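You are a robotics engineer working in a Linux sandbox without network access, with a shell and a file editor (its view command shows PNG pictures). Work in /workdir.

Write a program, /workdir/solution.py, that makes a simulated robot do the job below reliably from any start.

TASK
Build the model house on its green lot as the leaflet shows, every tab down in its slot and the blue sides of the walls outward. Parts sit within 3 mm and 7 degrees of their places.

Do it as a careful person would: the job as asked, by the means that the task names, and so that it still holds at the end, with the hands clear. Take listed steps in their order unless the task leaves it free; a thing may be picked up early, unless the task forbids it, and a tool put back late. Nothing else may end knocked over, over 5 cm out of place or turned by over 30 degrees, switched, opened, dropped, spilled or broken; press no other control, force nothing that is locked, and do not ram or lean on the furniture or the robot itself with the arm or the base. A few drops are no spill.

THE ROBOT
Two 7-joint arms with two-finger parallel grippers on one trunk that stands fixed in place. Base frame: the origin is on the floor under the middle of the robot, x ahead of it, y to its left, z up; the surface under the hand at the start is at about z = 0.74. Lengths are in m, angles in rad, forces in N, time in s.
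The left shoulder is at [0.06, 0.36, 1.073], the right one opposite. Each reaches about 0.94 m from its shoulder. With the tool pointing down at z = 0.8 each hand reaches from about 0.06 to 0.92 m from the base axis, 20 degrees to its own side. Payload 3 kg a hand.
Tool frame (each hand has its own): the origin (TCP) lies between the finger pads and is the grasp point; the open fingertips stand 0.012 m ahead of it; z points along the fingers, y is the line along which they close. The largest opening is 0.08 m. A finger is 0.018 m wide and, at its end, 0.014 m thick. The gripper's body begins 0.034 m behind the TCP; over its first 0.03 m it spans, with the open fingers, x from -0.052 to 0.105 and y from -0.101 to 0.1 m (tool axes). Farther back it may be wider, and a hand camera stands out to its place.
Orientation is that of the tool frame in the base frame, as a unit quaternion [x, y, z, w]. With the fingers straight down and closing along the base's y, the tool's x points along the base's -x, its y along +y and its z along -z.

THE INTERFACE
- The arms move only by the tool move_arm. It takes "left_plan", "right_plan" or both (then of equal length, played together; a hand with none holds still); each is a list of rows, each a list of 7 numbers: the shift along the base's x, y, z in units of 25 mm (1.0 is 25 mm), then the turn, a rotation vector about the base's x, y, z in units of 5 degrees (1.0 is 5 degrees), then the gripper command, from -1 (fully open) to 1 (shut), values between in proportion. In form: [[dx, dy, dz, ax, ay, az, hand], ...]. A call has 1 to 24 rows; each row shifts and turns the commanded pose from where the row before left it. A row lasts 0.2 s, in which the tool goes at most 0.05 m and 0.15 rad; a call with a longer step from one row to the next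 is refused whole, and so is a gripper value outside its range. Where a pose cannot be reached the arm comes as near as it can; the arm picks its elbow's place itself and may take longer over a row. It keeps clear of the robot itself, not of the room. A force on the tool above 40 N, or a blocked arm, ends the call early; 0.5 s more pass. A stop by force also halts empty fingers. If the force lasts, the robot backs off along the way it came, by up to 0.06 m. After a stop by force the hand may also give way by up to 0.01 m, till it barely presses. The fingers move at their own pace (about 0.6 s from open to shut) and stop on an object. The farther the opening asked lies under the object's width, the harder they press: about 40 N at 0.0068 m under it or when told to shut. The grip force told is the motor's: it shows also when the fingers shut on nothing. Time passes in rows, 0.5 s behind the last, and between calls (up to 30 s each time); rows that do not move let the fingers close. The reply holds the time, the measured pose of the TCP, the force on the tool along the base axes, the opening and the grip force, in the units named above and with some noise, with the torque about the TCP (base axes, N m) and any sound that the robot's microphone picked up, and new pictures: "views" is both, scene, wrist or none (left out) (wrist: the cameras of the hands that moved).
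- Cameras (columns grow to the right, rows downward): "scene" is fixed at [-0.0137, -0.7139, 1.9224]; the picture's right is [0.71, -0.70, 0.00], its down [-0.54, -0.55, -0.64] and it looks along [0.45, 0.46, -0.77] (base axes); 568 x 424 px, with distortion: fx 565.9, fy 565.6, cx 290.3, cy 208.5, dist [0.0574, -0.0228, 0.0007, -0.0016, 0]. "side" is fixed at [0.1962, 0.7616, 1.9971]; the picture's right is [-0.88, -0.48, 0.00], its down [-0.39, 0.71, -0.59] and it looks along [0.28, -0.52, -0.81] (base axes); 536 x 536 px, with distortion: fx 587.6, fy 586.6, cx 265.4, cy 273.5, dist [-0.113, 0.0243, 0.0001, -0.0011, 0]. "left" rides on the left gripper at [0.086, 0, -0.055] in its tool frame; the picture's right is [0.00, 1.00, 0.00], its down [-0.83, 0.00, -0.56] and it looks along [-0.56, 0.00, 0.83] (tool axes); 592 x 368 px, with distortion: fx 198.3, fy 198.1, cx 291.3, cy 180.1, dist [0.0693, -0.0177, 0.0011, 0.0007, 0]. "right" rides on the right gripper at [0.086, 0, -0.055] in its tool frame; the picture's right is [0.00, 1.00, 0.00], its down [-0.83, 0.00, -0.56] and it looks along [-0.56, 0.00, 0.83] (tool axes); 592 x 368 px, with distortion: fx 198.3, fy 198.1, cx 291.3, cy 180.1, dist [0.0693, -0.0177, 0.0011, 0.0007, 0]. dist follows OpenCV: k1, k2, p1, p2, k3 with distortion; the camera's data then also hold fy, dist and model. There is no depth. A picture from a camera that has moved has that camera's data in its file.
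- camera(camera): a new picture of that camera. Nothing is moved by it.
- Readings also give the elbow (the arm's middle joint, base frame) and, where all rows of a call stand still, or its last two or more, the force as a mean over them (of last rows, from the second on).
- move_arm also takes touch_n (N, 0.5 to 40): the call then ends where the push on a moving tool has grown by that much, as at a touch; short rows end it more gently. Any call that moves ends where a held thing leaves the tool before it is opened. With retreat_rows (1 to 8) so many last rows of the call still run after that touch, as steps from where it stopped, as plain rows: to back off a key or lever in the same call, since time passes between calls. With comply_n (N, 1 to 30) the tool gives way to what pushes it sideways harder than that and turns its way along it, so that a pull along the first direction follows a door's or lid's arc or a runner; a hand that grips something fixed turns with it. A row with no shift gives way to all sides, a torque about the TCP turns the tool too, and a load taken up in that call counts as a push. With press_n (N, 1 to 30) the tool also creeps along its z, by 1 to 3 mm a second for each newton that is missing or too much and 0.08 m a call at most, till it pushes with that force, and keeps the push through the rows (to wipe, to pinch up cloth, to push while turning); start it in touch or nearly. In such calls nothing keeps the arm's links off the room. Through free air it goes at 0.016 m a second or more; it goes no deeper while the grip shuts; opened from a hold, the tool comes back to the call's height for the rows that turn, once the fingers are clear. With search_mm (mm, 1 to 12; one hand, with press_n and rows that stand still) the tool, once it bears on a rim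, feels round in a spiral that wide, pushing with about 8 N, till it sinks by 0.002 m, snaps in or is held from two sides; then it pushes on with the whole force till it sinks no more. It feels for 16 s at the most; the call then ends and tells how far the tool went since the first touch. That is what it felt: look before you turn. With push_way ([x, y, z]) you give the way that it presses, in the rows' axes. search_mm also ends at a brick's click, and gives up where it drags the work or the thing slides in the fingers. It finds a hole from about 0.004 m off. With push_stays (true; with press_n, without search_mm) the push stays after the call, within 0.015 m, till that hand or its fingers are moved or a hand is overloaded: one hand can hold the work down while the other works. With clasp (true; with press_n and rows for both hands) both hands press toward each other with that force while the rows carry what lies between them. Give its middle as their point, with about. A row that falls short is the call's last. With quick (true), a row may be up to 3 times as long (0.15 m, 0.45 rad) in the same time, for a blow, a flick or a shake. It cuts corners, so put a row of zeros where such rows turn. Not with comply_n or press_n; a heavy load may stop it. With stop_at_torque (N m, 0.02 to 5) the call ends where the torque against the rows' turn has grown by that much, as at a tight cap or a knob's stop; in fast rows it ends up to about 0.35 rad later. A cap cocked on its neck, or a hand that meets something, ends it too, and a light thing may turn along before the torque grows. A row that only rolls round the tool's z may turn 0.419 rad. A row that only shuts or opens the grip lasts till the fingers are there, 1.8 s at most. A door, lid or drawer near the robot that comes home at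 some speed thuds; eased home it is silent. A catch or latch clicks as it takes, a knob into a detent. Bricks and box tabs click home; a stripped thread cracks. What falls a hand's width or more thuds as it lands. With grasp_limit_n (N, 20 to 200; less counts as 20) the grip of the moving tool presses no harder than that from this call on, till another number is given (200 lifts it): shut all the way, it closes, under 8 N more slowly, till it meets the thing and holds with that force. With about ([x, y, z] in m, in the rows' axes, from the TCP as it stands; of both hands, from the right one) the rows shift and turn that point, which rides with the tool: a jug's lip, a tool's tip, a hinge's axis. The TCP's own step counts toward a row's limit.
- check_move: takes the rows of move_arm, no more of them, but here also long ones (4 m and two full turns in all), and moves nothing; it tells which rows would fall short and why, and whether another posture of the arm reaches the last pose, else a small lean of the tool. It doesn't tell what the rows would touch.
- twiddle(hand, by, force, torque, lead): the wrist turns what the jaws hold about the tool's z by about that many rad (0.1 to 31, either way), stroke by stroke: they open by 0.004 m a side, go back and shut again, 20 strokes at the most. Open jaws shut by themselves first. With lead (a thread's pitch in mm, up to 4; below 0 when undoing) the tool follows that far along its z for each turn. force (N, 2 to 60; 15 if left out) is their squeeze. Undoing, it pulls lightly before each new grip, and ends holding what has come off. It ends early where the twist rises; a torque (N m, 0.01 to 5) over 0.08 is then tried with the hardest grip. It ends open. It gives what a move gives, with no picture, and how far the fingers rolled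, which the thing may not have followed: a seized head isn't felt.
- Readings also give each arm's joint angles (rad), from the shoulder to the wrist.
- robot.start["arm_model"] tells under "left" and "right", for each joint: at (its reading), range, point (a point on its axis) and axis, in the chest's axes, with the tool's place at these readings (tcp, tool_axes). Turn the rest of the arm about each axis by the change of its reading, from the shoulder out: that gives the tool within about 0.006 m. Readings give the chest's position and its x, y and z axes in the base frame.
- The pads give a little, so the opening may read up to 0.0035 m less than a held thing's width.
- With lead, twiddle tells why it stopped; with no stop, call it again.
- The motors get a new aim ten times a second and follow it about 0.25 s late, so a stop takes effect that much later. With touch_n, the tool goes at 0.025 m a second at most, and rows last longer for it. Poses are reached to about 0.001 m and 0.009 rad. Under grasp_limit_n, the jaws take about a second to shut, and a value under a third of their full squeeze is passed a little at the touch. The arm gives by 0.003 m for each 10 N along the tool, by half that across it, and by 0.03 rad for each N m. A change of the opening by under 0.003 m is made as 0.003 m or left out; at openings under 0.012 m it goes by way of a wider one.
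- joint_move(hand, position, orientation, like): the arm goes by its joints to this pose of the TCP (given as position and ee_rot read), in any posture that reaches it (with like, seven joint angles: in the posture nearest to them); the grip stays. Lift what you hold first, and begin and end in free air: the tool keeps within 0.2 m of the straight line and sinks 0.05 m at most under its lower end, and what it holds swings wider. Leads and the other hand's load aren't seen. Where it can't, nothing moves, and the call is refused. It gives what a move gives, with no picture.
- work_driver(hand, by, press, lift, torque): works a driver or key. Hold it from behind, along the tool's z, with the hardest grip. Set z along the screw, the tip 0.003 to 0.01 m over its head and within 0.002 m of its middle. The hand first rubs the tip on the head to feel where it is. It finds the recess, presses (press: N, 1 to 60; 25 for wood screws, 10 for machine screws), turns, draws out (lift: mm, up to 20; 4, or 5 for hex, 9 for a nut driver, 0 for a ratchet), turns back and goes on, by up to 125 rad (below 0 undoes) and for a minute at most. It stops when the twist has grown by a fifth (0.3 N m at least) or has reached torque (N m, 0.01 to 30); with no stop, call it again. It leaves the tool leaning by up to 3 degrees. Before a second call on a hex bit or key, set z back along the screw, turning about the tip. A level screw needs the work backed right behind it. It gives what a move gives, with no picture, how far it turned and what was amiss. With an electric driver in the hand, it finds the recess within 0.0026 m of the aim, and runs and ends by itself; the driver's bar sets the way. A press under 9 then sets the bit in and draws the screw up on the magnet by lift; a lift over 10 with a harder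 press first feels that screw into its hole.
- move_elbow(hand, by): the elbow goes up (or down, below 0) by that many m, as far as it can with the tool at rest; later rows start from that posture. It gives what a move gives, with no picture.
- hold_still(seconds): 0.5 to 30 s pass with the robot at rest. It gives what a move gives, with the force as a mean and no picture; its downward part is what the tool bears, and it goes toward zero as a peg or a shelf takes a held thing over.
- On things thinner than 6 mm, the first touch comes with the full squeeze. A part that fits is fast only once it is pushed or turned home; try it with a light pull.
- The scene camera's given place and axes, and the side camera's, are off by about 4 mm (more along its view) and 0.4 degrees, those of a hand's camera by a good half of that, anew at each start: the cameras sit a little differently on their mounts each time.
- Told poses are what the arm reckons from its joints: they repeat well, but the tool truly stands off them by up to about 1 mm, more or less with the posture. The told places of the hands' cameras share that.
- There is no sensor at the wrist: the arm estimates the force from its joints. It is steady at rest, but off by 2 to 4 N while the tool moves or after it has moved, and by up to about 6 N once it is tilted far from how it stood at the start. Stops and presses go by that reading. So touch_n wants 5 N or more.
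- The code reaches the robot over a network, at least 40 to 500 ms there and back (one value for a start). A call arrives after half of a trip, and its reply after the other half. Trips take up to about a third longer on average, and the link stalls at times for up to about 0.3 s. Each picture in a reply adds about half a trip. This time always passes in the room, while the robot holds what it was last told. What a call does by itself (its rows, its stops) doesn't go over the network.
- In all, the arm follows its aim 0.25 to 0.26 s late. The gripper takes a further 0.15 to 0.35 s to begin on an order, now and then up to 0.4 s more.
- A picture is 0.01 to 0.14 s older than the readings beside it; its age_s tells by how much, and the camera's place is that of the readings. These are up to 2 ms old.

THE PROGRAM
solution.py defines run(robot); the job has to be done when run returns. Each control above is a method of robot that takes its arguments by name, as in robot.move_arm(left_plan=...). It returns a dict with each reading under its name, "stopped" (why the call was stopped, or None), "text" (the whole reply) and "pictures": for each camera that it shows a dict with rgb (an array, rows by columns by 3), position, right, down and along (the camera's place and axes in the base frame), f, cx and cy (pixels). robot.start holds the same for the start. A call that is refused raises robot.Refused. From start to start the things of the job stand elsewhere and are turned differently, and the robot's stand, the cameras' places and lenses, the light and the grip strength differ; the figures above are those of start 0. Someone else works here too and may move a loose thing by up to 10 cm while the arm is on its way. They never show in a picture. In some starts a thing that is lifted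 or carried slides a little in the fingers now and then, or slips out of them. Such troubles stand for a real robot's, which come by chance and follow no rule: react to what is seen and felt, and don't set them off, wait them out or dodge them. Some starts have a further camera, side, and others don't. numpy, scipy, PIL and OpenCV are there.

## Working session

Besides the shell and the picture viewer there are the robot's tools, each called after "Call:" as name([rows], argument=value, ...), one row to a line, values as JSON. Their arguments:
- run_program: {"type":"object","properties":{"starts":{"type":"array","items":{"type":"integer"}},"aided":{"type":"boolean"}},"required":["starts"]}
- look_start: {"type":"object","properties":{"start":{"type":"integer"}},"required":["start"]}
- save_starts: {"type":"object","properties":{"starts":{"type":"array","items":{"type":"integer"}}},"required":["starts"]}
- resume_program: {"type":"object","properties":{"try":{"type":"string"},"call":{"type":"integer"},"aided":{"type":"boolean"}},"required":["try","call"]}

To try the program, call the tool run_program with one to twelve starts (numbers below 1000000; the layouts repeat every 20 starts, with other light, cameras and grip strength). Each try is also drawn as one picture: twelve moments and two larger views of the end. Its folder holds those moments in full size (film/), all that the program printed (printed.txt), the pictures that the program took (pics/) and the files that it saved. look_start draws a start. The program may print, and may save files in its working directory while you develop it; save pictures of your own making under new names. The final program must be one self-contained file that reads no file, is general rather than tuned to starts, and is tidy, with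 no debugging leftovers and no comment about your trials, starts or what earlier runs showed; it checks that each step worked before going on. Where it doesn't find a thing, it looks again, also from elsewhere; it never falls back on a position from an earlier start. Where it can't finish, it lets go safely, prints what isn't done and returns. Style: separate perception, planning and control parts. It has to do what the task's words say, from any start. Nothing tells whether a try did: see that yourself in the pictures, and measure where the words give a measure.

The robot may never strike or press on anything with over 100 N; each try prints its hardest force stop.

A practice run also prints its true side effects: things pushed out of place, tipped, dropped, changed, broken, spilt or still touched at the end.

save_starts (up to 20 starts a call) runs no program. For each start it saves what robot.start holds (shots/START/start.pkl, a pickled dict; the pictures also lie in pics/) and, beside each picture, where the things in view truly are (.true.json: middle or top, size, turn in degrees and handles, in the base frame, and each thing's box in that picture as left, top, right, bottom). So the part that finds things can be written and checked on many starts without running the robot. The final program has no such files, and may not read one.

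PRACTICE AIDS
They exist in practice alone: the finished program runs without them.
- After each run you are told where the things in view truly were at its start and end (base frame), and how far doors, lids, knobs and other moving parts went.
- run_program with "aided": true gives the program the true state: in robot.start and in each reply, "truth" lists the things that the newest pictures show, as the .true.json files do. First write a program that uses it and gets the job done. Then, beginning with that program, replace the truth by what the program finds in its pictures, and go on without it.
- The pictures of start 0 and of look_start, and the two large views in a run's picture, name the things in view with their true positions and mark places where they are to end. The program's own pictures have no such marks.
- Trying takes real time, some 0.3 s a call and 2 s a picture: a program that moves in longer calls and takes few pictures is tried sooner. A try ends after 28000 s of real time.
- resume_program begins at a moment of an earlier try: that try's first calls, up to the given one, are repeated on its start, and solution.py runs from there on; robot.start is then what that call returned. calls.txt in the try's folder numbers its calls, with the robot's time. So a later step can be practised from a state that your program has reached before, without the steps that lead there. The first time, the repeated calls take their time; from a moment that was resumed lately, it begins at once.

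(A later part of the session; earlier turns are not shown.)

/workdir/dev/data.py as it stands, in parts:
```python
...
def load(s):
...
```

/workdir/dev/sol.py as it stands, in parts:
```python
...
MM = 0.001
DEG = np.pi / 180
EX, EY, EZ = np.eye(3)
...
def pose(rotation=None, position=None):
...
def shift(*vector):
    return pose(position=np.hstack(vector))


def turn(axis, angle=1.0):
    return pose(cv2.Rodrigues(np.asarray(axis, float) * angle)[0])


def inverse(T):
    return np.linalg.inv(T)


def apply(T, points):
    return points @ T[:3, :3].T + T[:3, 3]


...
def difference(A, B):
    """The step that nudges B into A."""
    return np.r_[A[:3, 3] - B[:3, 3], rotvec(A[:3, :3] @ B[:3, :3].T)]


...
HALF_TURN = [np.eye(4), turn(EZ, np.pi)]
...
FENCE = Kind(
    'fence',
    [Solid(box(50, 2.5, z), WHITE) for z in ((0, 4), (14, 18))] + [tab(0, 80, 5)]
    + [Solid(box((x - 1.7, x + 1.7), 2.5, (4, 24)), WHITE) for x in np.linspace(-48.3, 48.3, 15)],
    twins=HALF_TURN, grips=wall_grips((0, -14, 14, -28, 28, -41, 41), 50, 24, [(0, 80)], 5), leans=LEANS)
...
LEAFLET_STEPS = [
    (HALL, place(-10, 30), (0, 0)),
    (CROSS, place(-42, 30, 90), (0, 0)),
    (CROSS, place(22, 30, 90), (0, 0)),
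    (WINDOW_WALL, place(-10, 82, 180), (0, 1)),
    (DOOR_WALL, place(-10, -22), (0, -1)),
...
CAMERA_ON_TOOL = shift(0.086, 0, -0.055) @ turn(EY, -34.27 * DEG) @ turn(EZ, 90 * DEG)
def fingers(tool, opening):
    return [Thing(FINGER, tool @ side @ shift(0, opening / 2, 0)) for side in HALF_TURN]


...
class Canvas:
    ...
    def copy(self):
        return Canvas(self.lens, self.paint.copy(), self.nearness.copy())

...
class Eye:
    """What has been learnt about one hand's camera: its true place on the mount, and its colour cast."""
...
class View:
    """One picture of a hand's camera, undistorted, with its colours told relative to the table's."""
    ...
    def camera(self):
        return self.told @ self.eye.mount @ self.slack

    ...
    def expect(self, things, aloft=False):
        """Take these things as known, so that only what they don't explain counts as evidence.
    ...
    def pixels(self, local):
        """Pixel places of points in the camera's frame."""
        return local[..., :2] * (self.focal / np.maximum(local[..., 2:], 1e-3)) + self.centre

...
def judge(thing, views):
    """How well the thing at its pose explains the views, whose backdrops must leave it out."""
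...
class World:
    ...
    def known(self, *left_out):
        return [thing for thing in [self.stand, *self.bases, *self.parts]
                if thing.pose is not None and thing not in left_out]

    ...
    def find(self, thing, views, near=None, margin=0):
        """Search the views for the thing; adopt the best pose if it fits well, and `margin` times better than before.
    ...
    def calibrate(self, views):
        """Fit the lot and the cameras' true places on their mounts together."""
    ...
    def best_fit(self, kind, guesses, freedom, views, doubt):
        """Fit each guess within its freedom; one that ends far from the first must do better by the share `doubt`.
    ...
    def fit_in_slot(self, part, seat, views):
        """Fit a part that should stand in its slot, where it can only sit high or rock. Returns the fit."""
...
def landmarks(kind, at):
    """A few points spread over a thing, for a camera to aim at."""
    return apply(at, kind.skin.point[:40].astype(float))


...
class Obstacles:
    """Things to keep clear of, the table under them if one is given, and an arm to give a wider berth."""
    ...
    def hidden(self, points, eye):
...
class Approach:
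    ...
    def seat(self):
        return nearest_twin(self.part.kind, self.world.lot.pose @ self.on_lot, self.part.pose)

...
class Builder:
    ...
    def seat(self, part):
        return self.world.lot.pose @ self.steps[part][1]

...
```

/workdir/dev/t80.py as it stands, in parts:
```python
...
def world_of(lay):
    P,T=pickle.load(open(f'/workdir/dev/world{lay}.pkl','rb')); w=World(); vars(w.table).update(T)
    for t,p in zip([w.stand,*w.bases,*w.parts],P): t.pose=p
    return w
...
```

```bash
cd /workdir/dev; cat > t86.py <<'EOF'
from t80 import *
import json,glob
from PIL import Image
def view(w,run,n,eyes):
    fn=glob.glob(f'/workdir/runs/{run}/pics/{n:03d}_*.png')[0]; pic=json.load(open(fn[:-3]+'json')); pic['rgb']=np.array(Image.open(fn).convert('RGB'))
    cam=pose(np.array([pic['right'],pic['down'],pic['along']]).T,pic['position'])
    return View(eyes['left' in fn],pic,fingers(cam@inverse(CAMERA_ON_TOOL),.079),w.known(),w.table)
def built(lay,run,cal):
    w=world_of(lay); eyes=[Eye(),Eye()]
    for p,s in zip(w.parts,LEAFLET_STEPS): p.pose=w.lot.pose@s[1]
    V=[view(w,run,n,eyes) for n in cal]; w.calibrate(V); w.calibrate(V)
    for p,s in zip(w.parts,LEAFLET_STEPS): p.pose=w.lot.pose@s[1]
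    return w,eyes
def six(T,S): d=difference(inverse(S)@T,np.eye(4)); return np.r_[d[:3]*1e3,d[3:]/DEG].round(1)
def sf(f): return 'c%.2f e%.2f n%.0f m%.0f s%.0f %s'%(f.colour,f.edges,f.covered,f.matched,f.score,f.good)
if __name__=='__main__':
    run='038_start244'; w,eyes=built(4,run,(548,550,555,557,560,568,570,572,574,577)); f=w.parts[-1]; seat=f.pose
    for ns in ((548,550),(555,557,560),(568,570),(572,574,577),(555,560,568,548)):
        V=[view(w,run,n,eyes) for n in ns]; print(ns)
        for v in V: v.expect(w.known(f))
        for rise,rock,x in ((0,0,0),(3,0,0),(6,0,0),(3,3,0),(3,-3,0),(5,4,-2),(5,-4,2)):
            at,fit=w.best_fit(FENCE,[seat@shift(x*MM,0,rise*MM)@turn(EY,rock*DEG)],slot_freedom,V,.15); print('  ',rise,rock,six(at,seat),sf(fit))
        fit=w.fit_in_slot(f,seat,V); print('  ->',six(f.pose,w.lot.pose@LEAFLET_STEPS[-1][1]),sf(fit)); f.pose=seat
EOF
python t86.py
```

```text
(548, 550)
   0 0 [-0.4 -0.4  0.   0.   0.6  0.4] c0.42 e0.63 n3006 m529 s1058 False
   3 0 [-0.5 -0.1  1.8 -0.1 -0.1  0.3] c0.42 e0.62 n3117 m519 s1045 False
   6 0 [-0.4 -0.2  4.9 -0.3 -0.4  0.2] c0.22 e0.58 n3318 m525 s785 False
   3 3 [-0.9 -0.3  1.4  0.1  3.2  0.2] c0.41 e0.63 n3127 m519 s1081 False
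   3 -3 [-0.1 -0.1  2.1 -0.1 -2.2  0.7] c0.28 e0.60 n2870 m510 s759 False
   5 4 [-2.6  0.2  2.5 -0.1  4.   0.2] c0.42 e0.66 n3212 m562 s1214 False
   5 -4 [ 1.7 -0.1  4.5 -0.1 -4.2  0.7] c0.15 e0.55 n2991 m484 s573 False
  -> [-0.4 -0.2  0.1 -0.2  1.2  0.5] c0.45 e0.63 n2993 m534 s1140 False
(555, 557, 560)
   0 0 [-0.6  0.3  1.3 -0.3  0.9 -0.1] c2.15 e0.56 n5181 m794 s4103 False
   3 0 [-0.7  0.3  2.8 -0.1  1.6 -0.3] c2.21 e0.59 n5382 m826 s4894 True
   6 0 [-0.4  0.4  7.   0.5  0.1 -0.2] c1.79 e0.52 n5705 m856 s3355 False
   3 3 [-1.1  0.5  3.2  0.1  3.5 -0.3] c2.24 e0.64 n5408 m917 s5915 True
   3 -3 [-0.3  0.   3.  -0.2 -0.6 -0.4] c2.05 e0.53 n5420 m771 s3711 False
   5 4 [-2.8  0.5  4.3  0.3  4.3 -0.2] c2.25 e0.69 n5503 m1033 s6929 True
   5 -4 [ 1.4  0.4  5.8  0.3 -4.  -0.7] c1.74 e0.46 n5971 m703 s2697 False
  -> [-2.4  0.   3.6 -0.   3.9 -0.6] c2.24 e0.67 n5475 m978 s6684 True
(568, 570)
   0 0 [-0.1  0.1  0.4 -0.   0.7  0.3] c2.15 e0.58 n2819 m456 s2480 True
   3 0 [-0.1  0.   2.6  0.1  1.1  0.2] c2.20 e0.60 n2961 m474 s2737 True
   6 0 [-0.2  0.3  6.9 -0.  -0.2  0.3] c1.83 e0.57 n2941 m505 s2188 True
   3 3 [-0.5  0.2  2.5  0.   3.2  0.1] c2.27 e0.63 n2977 m498 s3182 True
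   3 -3 [-0.1  0.   3.2 -0.  -3.1  0.5] c1.98 e0.59 n2732 m486 s2351 True
   5 4 [-2.2  0.   3.8  0.1  4.7 -0.1] c2.17 e0.68 n3075 m567 s3644 True
   5 -4 [ 2.   0.1  5.   0.1 -3.9  0.8] c1.88 e0.54 n2798 m463 s1937 False
  -> [-0.9  0.2  3.  -0.   3.6 -0.2] c2.21 e0.65 n3010 m528 s3440 True
(572, 574, 577)
   0 0 [-0.2 -0.4  0.3  0.3  0.8  0.1] c1.26 e0.64 n3801 m723 s2666 True
   3 0 [-0.1 -0.2  2.6  0.1  1.5  0.2] c1.19 e0.65 n3933 m727 s2678 True
   6 0 [-0.1 -0.2  4.8 -0.1  0.3  0.1] c0.91 e0.62 n3809 m728 s1958 True
   3 3 [-0.3 -0.2  2.6  0.2  3.2  0.2] c1.17 e0.67 n3921 m754 s2884 True
   3 -3 [ 0.  -0.3  2.7  0.1 -2.   0.2] c1.00 e0.60 n3445 m687 s1772 True
   5 4 [-1.9 -0.2  4.1  0.   4.9  0. ] c1.15 e0.70 n3944 m788 s3025 True
   5 -4 [ 1.9 -0.2  4.3  0.1 -3.9  0.2] c0.95 e0.59 n3590 m712 s1788 True
  -> [-0.4 -0.1  0.3  0.3  1.   0.1] c1.32 e0.63 n3799 m709 s2775 True
(555, 560, 568, 548)
   0 0 [-0.7  0.3  1.  -0.3  1.5 -0.1] c1.66 e0.58 n8099 m1197 s5443 True
   3 0 [-1.   0.5  2.4 -0.2  2.6 -0.8] c1.69 e0.62 n8488 m1290 s6567 True
   6 0 [-0.5  0.5  6.5  0.   0.1 -0.3] c1.21 e0.50 n9141 m1249 s3828 False
   3 3 [-1.3  0.6  2.5 -0.   3.9 -0.4] c1.74 e0.64 n8496 m1369 s7470 True
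   3 -3 [-0.6  0.2  2.3 -0.2  0.4 -0.7] c1.63 e0.56 n8392 m1170 s5077 False
   5 4 [-2.8  0.7  3.8  0.1  4.7 -0.3] c1.68 e0.68 n8789 m1508 s8361 True
   5 -4 [ 1.3  0.4  5.2  0.1 -3.8 -0.4] c1.27 e0.45 n9133 m1032 s3198 False
  -> [-2.4  0.3  2.9 -0.   4.3 -0.6] c1.71 e0.67 n8683 m1462 s8685 True
```

```bash
cd /workdir; ls runs/037_start235/pics | grep png | tail -22 | tr '\n' ' '; python - <<'EOF'
import cv2,glob,numpy as np
fs=sorted(glob.glob('/workdir/runs/037_start235/pics/*.png'))[-12:]
ims=[]
for f in fs:
    im=cv2.resize(cv2.imread(f)[::-1,::-1],(400,249),interpolation=cv2.INTER_AREA); cv2.putText(im,f[-14:-4],(5,20),0,0.6,(0,255,255),2); ims.append(im)
cv2.imwrite('/workdir/v/a.png',np.vstack([np.hstack(ims[i:i+3]) for i in range(0,12,3)]))
EOF
grep -h -o '"name": "picket fence"[^}]*' shots/0/*.true.json shots/0/pics/*.true.json 2>/dev/null | head -1
```

```text
666_left.png 667_right.png 669_left.png 670_right.png 672_left.png 673_right.png 675_left.png 676_right.png 679_left.png 682_left.png 687_left.png 695_left.png 697_left.png 701_left.png 712_right.png 713_left.png 725_right.png 726_left.png 729_right.png 730_left.png 733_right.png 734_left.png "name": "picket fence", "centre": [0.65, 0.525, 0.764], "size": [0.1, 0.005, 0.032], "yaw": 21.0, "tilt": 0, "foot_top_z": [0.748, 0.78], "box": [426, 112, 441, 172]
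```

View /workdir/v/a.png

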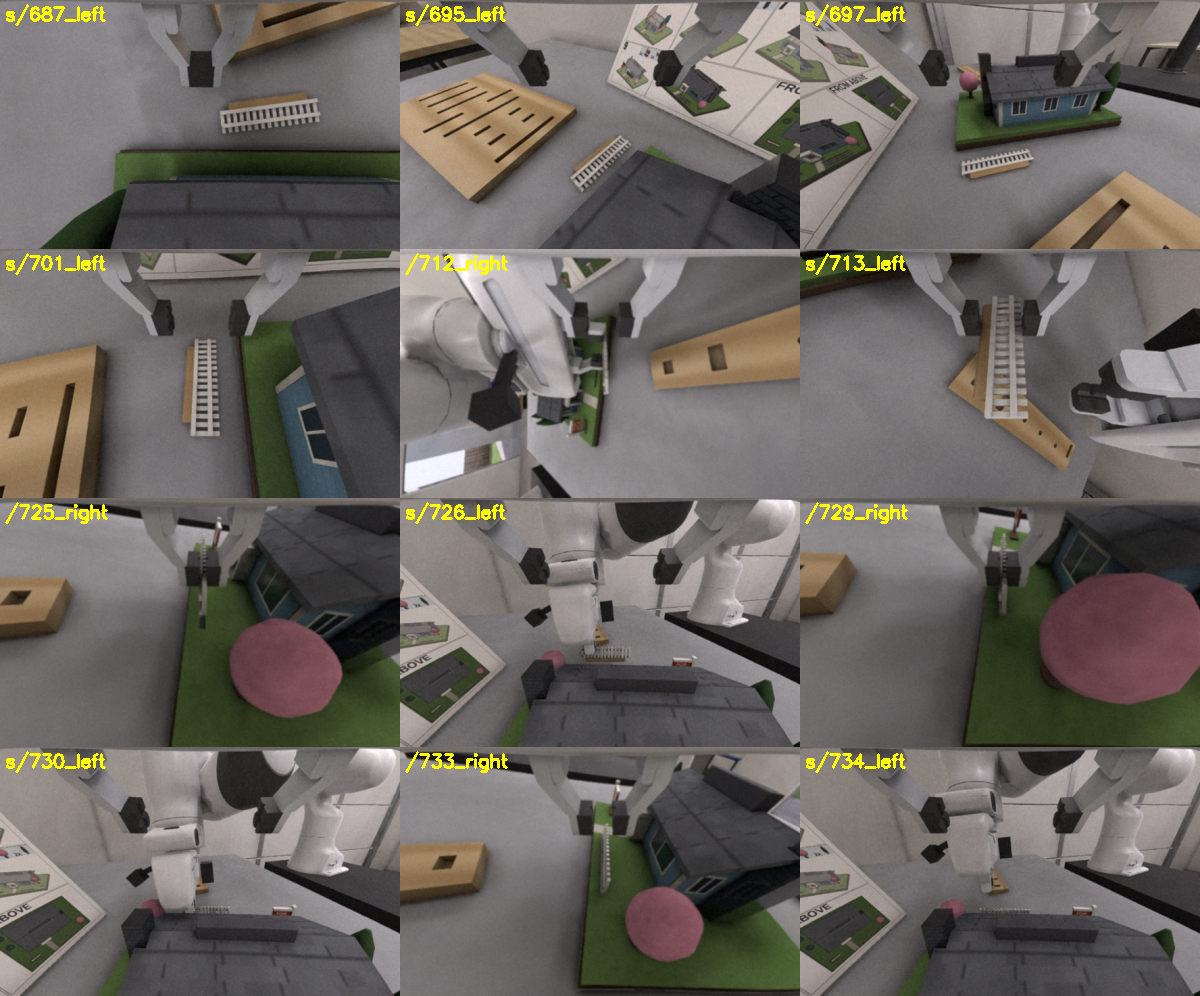

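```bash
cd /workdir/dev; cat > t87.py <<'EOF'
from t86 import *
run='037_start235'; w,eyes=built(15,run,(669,670,672,673,675,676,679,682,695,697)); f=w.parts[-1]; f.pose=None
def flat(v,T,y,s=10):
    X,Z=np.meshgrid(np.arange(-58,58,1/s),np.arange(28,-12,-1/s)); P=apply(inverse(v.camera)@T,np.dstack([X,X*0+y,Z]).reshape(-1,3)*MM)
    px=v.pixels(P).reshape(*X.shape,2).astype(np.float32); im=cv2.remap(v.rgb,px,None,cv2.INTER_CUBIC)[...,::-1].copy()
    for x in np.linspace(-48.3,48.3,15): cv2.rectangle(im,(int((x-1.7+58)*s),int(4*s)),(int((x+1.7+58)*s),int(24*s)),(0,0,255),1)
    for z in (0,4,14,18): cv2.line(im,(80,int((28-z)*s)),(1080,int((28-z)*s)),(255,0,0),1)
    cv2.rectangle(im,(180,280),(980,360),(0,255,0),1)
    return im
ims=[]
V=[view(w,run,n,eyes) for n in (695,697,701)]; print(w.find(f,V,(np.array([.72,.08,.742]),.1))); print(sf(judge(f,V)))
ims.append(flat(V[2],f.pose,2.5*np.sign(f.pose[2,1])))
run='038_start244'; w,eyes=built(4,run,(548,550,555,557,560,568,570,572,574,577)); f=w.parts[-1]; seat=f.pose
V=[view(w,run,n,eyes) for n in (555,560,568,548)]
for v in V: v.expect(w.known(f))
T=seat@shift(-2.8*MM,0,4.5*MM)@turn(EY,4.5*DEG)
for _ in range(3): T,fit=w.best_fit(FENCE,[T],slot_freedom,V,.15)
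print(six(T,seat),sf(fit))
for v in (V[0],V[3]): ims.append(flat(v,T,2.5*np.sign(apply(inverse(T),v.camera[:3,3])[1])))
cv2.imwrite('/workdir/v/a.png',np.vstack(ims))
EOF
python t87.py
```

```text
(True, array([0.719, 0.075, 0.743]))
c1.58 e0.56 n12301 m1472 s7960 False
[-3.5  1.2  3.6 -0.2  5.4  0.3] c1.69 e0.70 n8977 m1568 s9590 True
```

View /workdir/v/a.png

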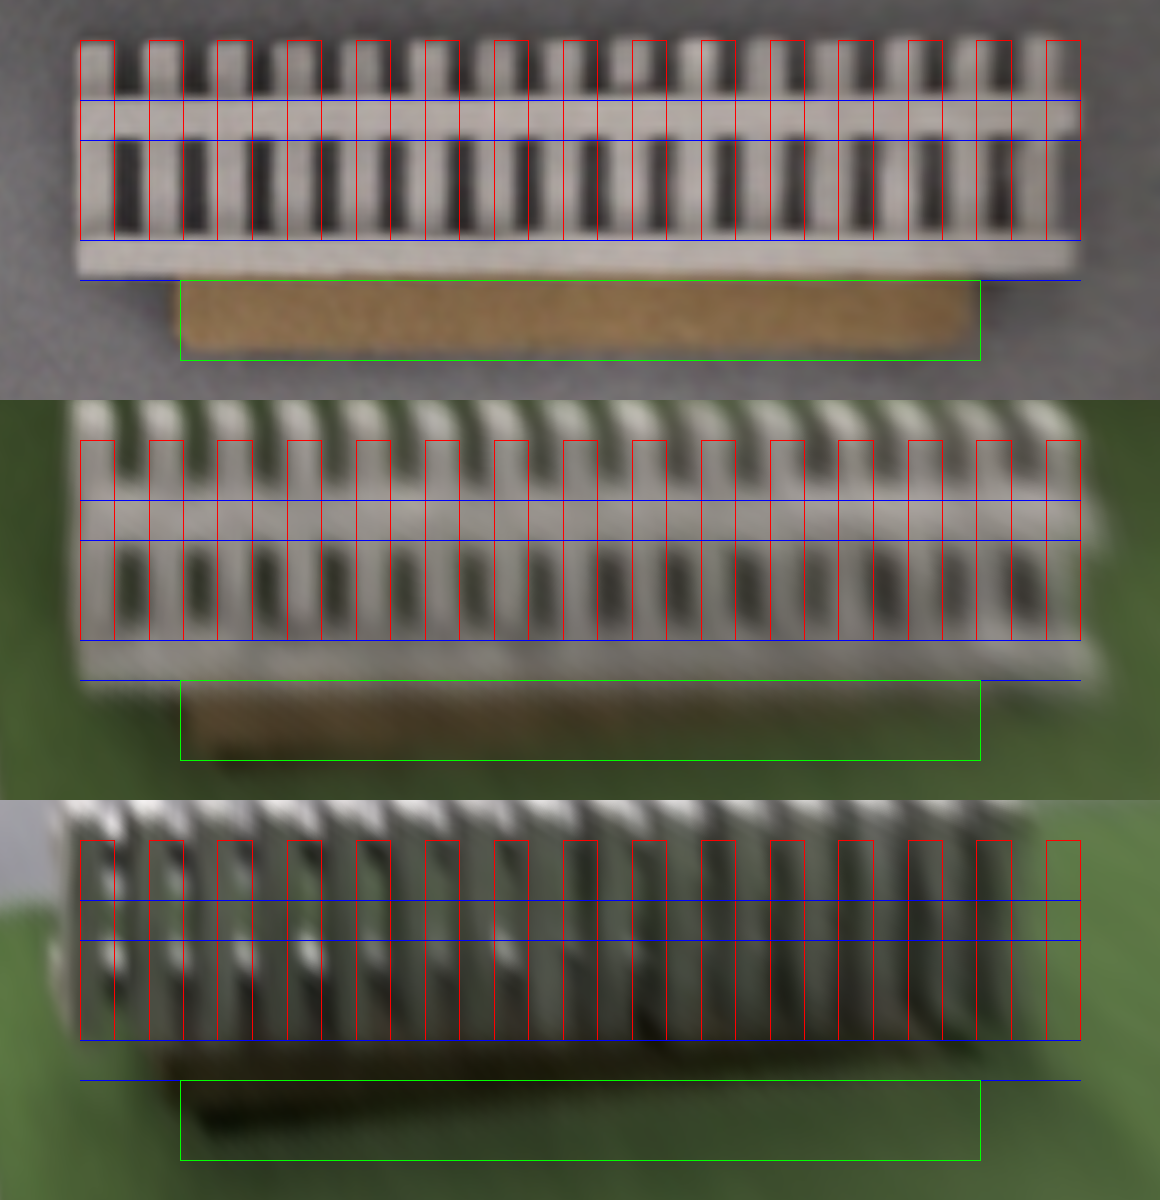

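```bash
cd /workdir/dev; cat > t88.py <<'EOF'
from t86 import *
import os
RUNS={'038_start240':(0,1),'038_start241':(1,0),'038_start243':(3,1),'038_start245':(5,1),'038_start246':(6,0),'038_start247':(7,1),'038_start248':(8,0),'038_start249':(9,1),'034_start231':(11,0),'034_start238':(18,0),'034_start234':(14,0),'038_start242':(2,1),'034_start237':(17,1),'034_start233':(13,1)}
def flat(v,T,y,s=5):
    X,Z=np.meshgrid(np.arange(-58,58,1/s),np.arange(32,-6,-1/s)); P=apply(inverse(v.camera)@T,np.dstack([X,X*0+y,Z]).reshape(-1,3)*MM)
    px=v.pixels(P).reshape(*X.shape,2).astype(np.float32); return cv2.remap(v.rgb,px,None,cv2.INTER_CUBIC)[...,::-1].copy()
def seated(run):
    lay,flip=RUNS[run]; ns=sorted(int(os.path.basename(f).split('_')[0]) for f in glob.glob(f'/workdir/runs/{run}/pics/*.png'))[-5:]
    w,eyes=built(lay,run,ns); f=w.parts[-1]; f.pose=f.pose@HALF_TURN[flip]
    return w,f,[view(w,run,n,eyes) for n in ns]
if __name__=='__main__':
    C=[]
    for run in RUNS:
        w,f,V=seated(run)
        for v in V:
            e=apply(inverse(f.pose),v.camera[:3,3]); hid=Obstacles(w.known(f,w.lot)).hidden(landmarks(FENCE,f.pose),v.camera[:3,3]).mean()
            if hid<.3: C.append((abs(e[1])/(e@e),run,e,v,f.pose))
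    C.sort(key=lambda c:-c[0]); ims=[]
    for side in (-1,1):
        col=[]
        for c in [c for c in C if c[2][1]*side>0][:4]:
            im=flat(c[3],c[4],2.5*side); cv2.putText(im,'%s %s'%(c[1][-3:],np.round(c[2]*1e3)),(5,14),0,0.5,(0,255,255),1); col.append(im)
        ims.append(np.vstack(col+[col[0]*0]*(4-len(col))))
    cv2.imwrite('/workdir/v/a.png',np.hstack(ims))
EOF
python t88.py
```

```text
(no output)
```

View /workdir/v/a.png

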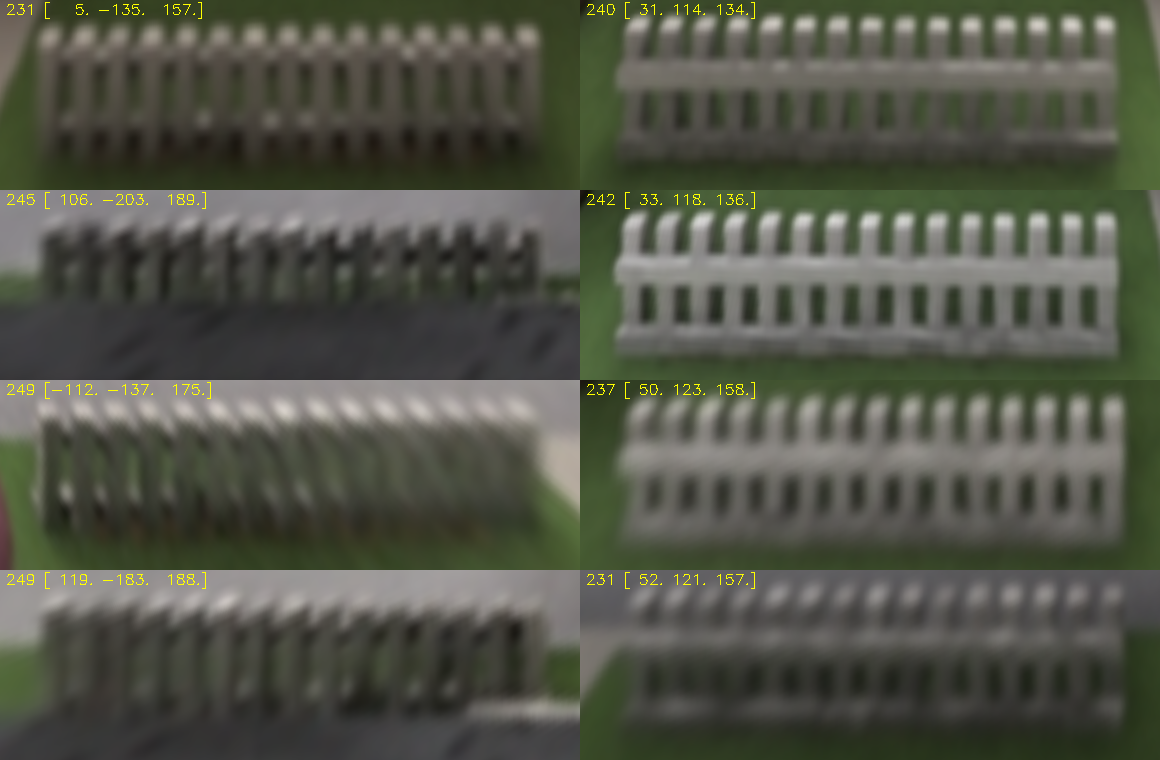

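```bash
cd /workdir; md5sum solution.py /tmp/solution_038.py; wc -l solution.py; ls; ls dev | head -150
```

```text
9091ef4ae5cfe0eba383b52732623924  solution.py
9091ef4ae5cfe0eba383b52732623924  /tmp/solution_038.py
3096 solution.py
dev
pics
runs
shots
solution.py
src
start0
v
base.py
bench.py
build.sh
cal005.pkl
calls.py
collect.py
cols.pkl
crop.py
data.py
e1.py
e2.py
e3.py
e4.py
e5.py
e6.py
ed.py
ends.py
ends030.txt
fake.py
fixed0.pkl
fixed4.pkl
grips.py
hooks.py
jumps.py
lg.sh
lotfit.py
ls.py
meas.py
mkw.py
mkworld.py
par.sh
preload.py
replay.py
resume.py
resurvey.py
route.py
s7.py
scan.py
see.py
sheet.py
sol.py
sol_old.py
st.py
state6.pkl
stats.py
stream.py
stress.py
t1.py
t10.py
t11.py
t12.py
t13.py
t14.py
t15.py
t16.py
t17.py
t18.py
t19.py
t2.py
t20.py
t21.py
t22.py
t23.py
t24.py
t25.py
t26.py
t27.py
t28.py
t29.py
t3.py
t30.py
t31.py
t32.py
t33.py
t34.py
t35.py
t36.py
t4.py
t40.py
t40r.py
t41.py
t42.py
t43.py
t44.py
t5.py
t50.py
t51.py
t52.py
t53.py
t54.py
t55.py
t56.py
t6.py
t60.py
t61.py
t62.py
t63.py
t7.py
t70.py
t8.py
t80.py
t81.py
t82.py
t83.py
t84.py
t85.py
t86.py
t87.py
t88.py
t9.py
top.py
track.py
two.sh
util.py
world0.pkl
world1.pkl
world10.pkl
world11.pkl
world12.pkl
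world13.pkl
world14.pkl
world15.pkl
world16.pkl
world17.pkl
world18.pkl
world19.pkl
world2.pkl
world3.pkl
world4.pkl
world5.pkl
world6.pkl
world7.pkl
world8.pkl
world9.pkl
```

```bash
cd /workdir/dev; cat src/b_kit.py
```

```text
cat: src/b_kit.py: No such file or directory
```

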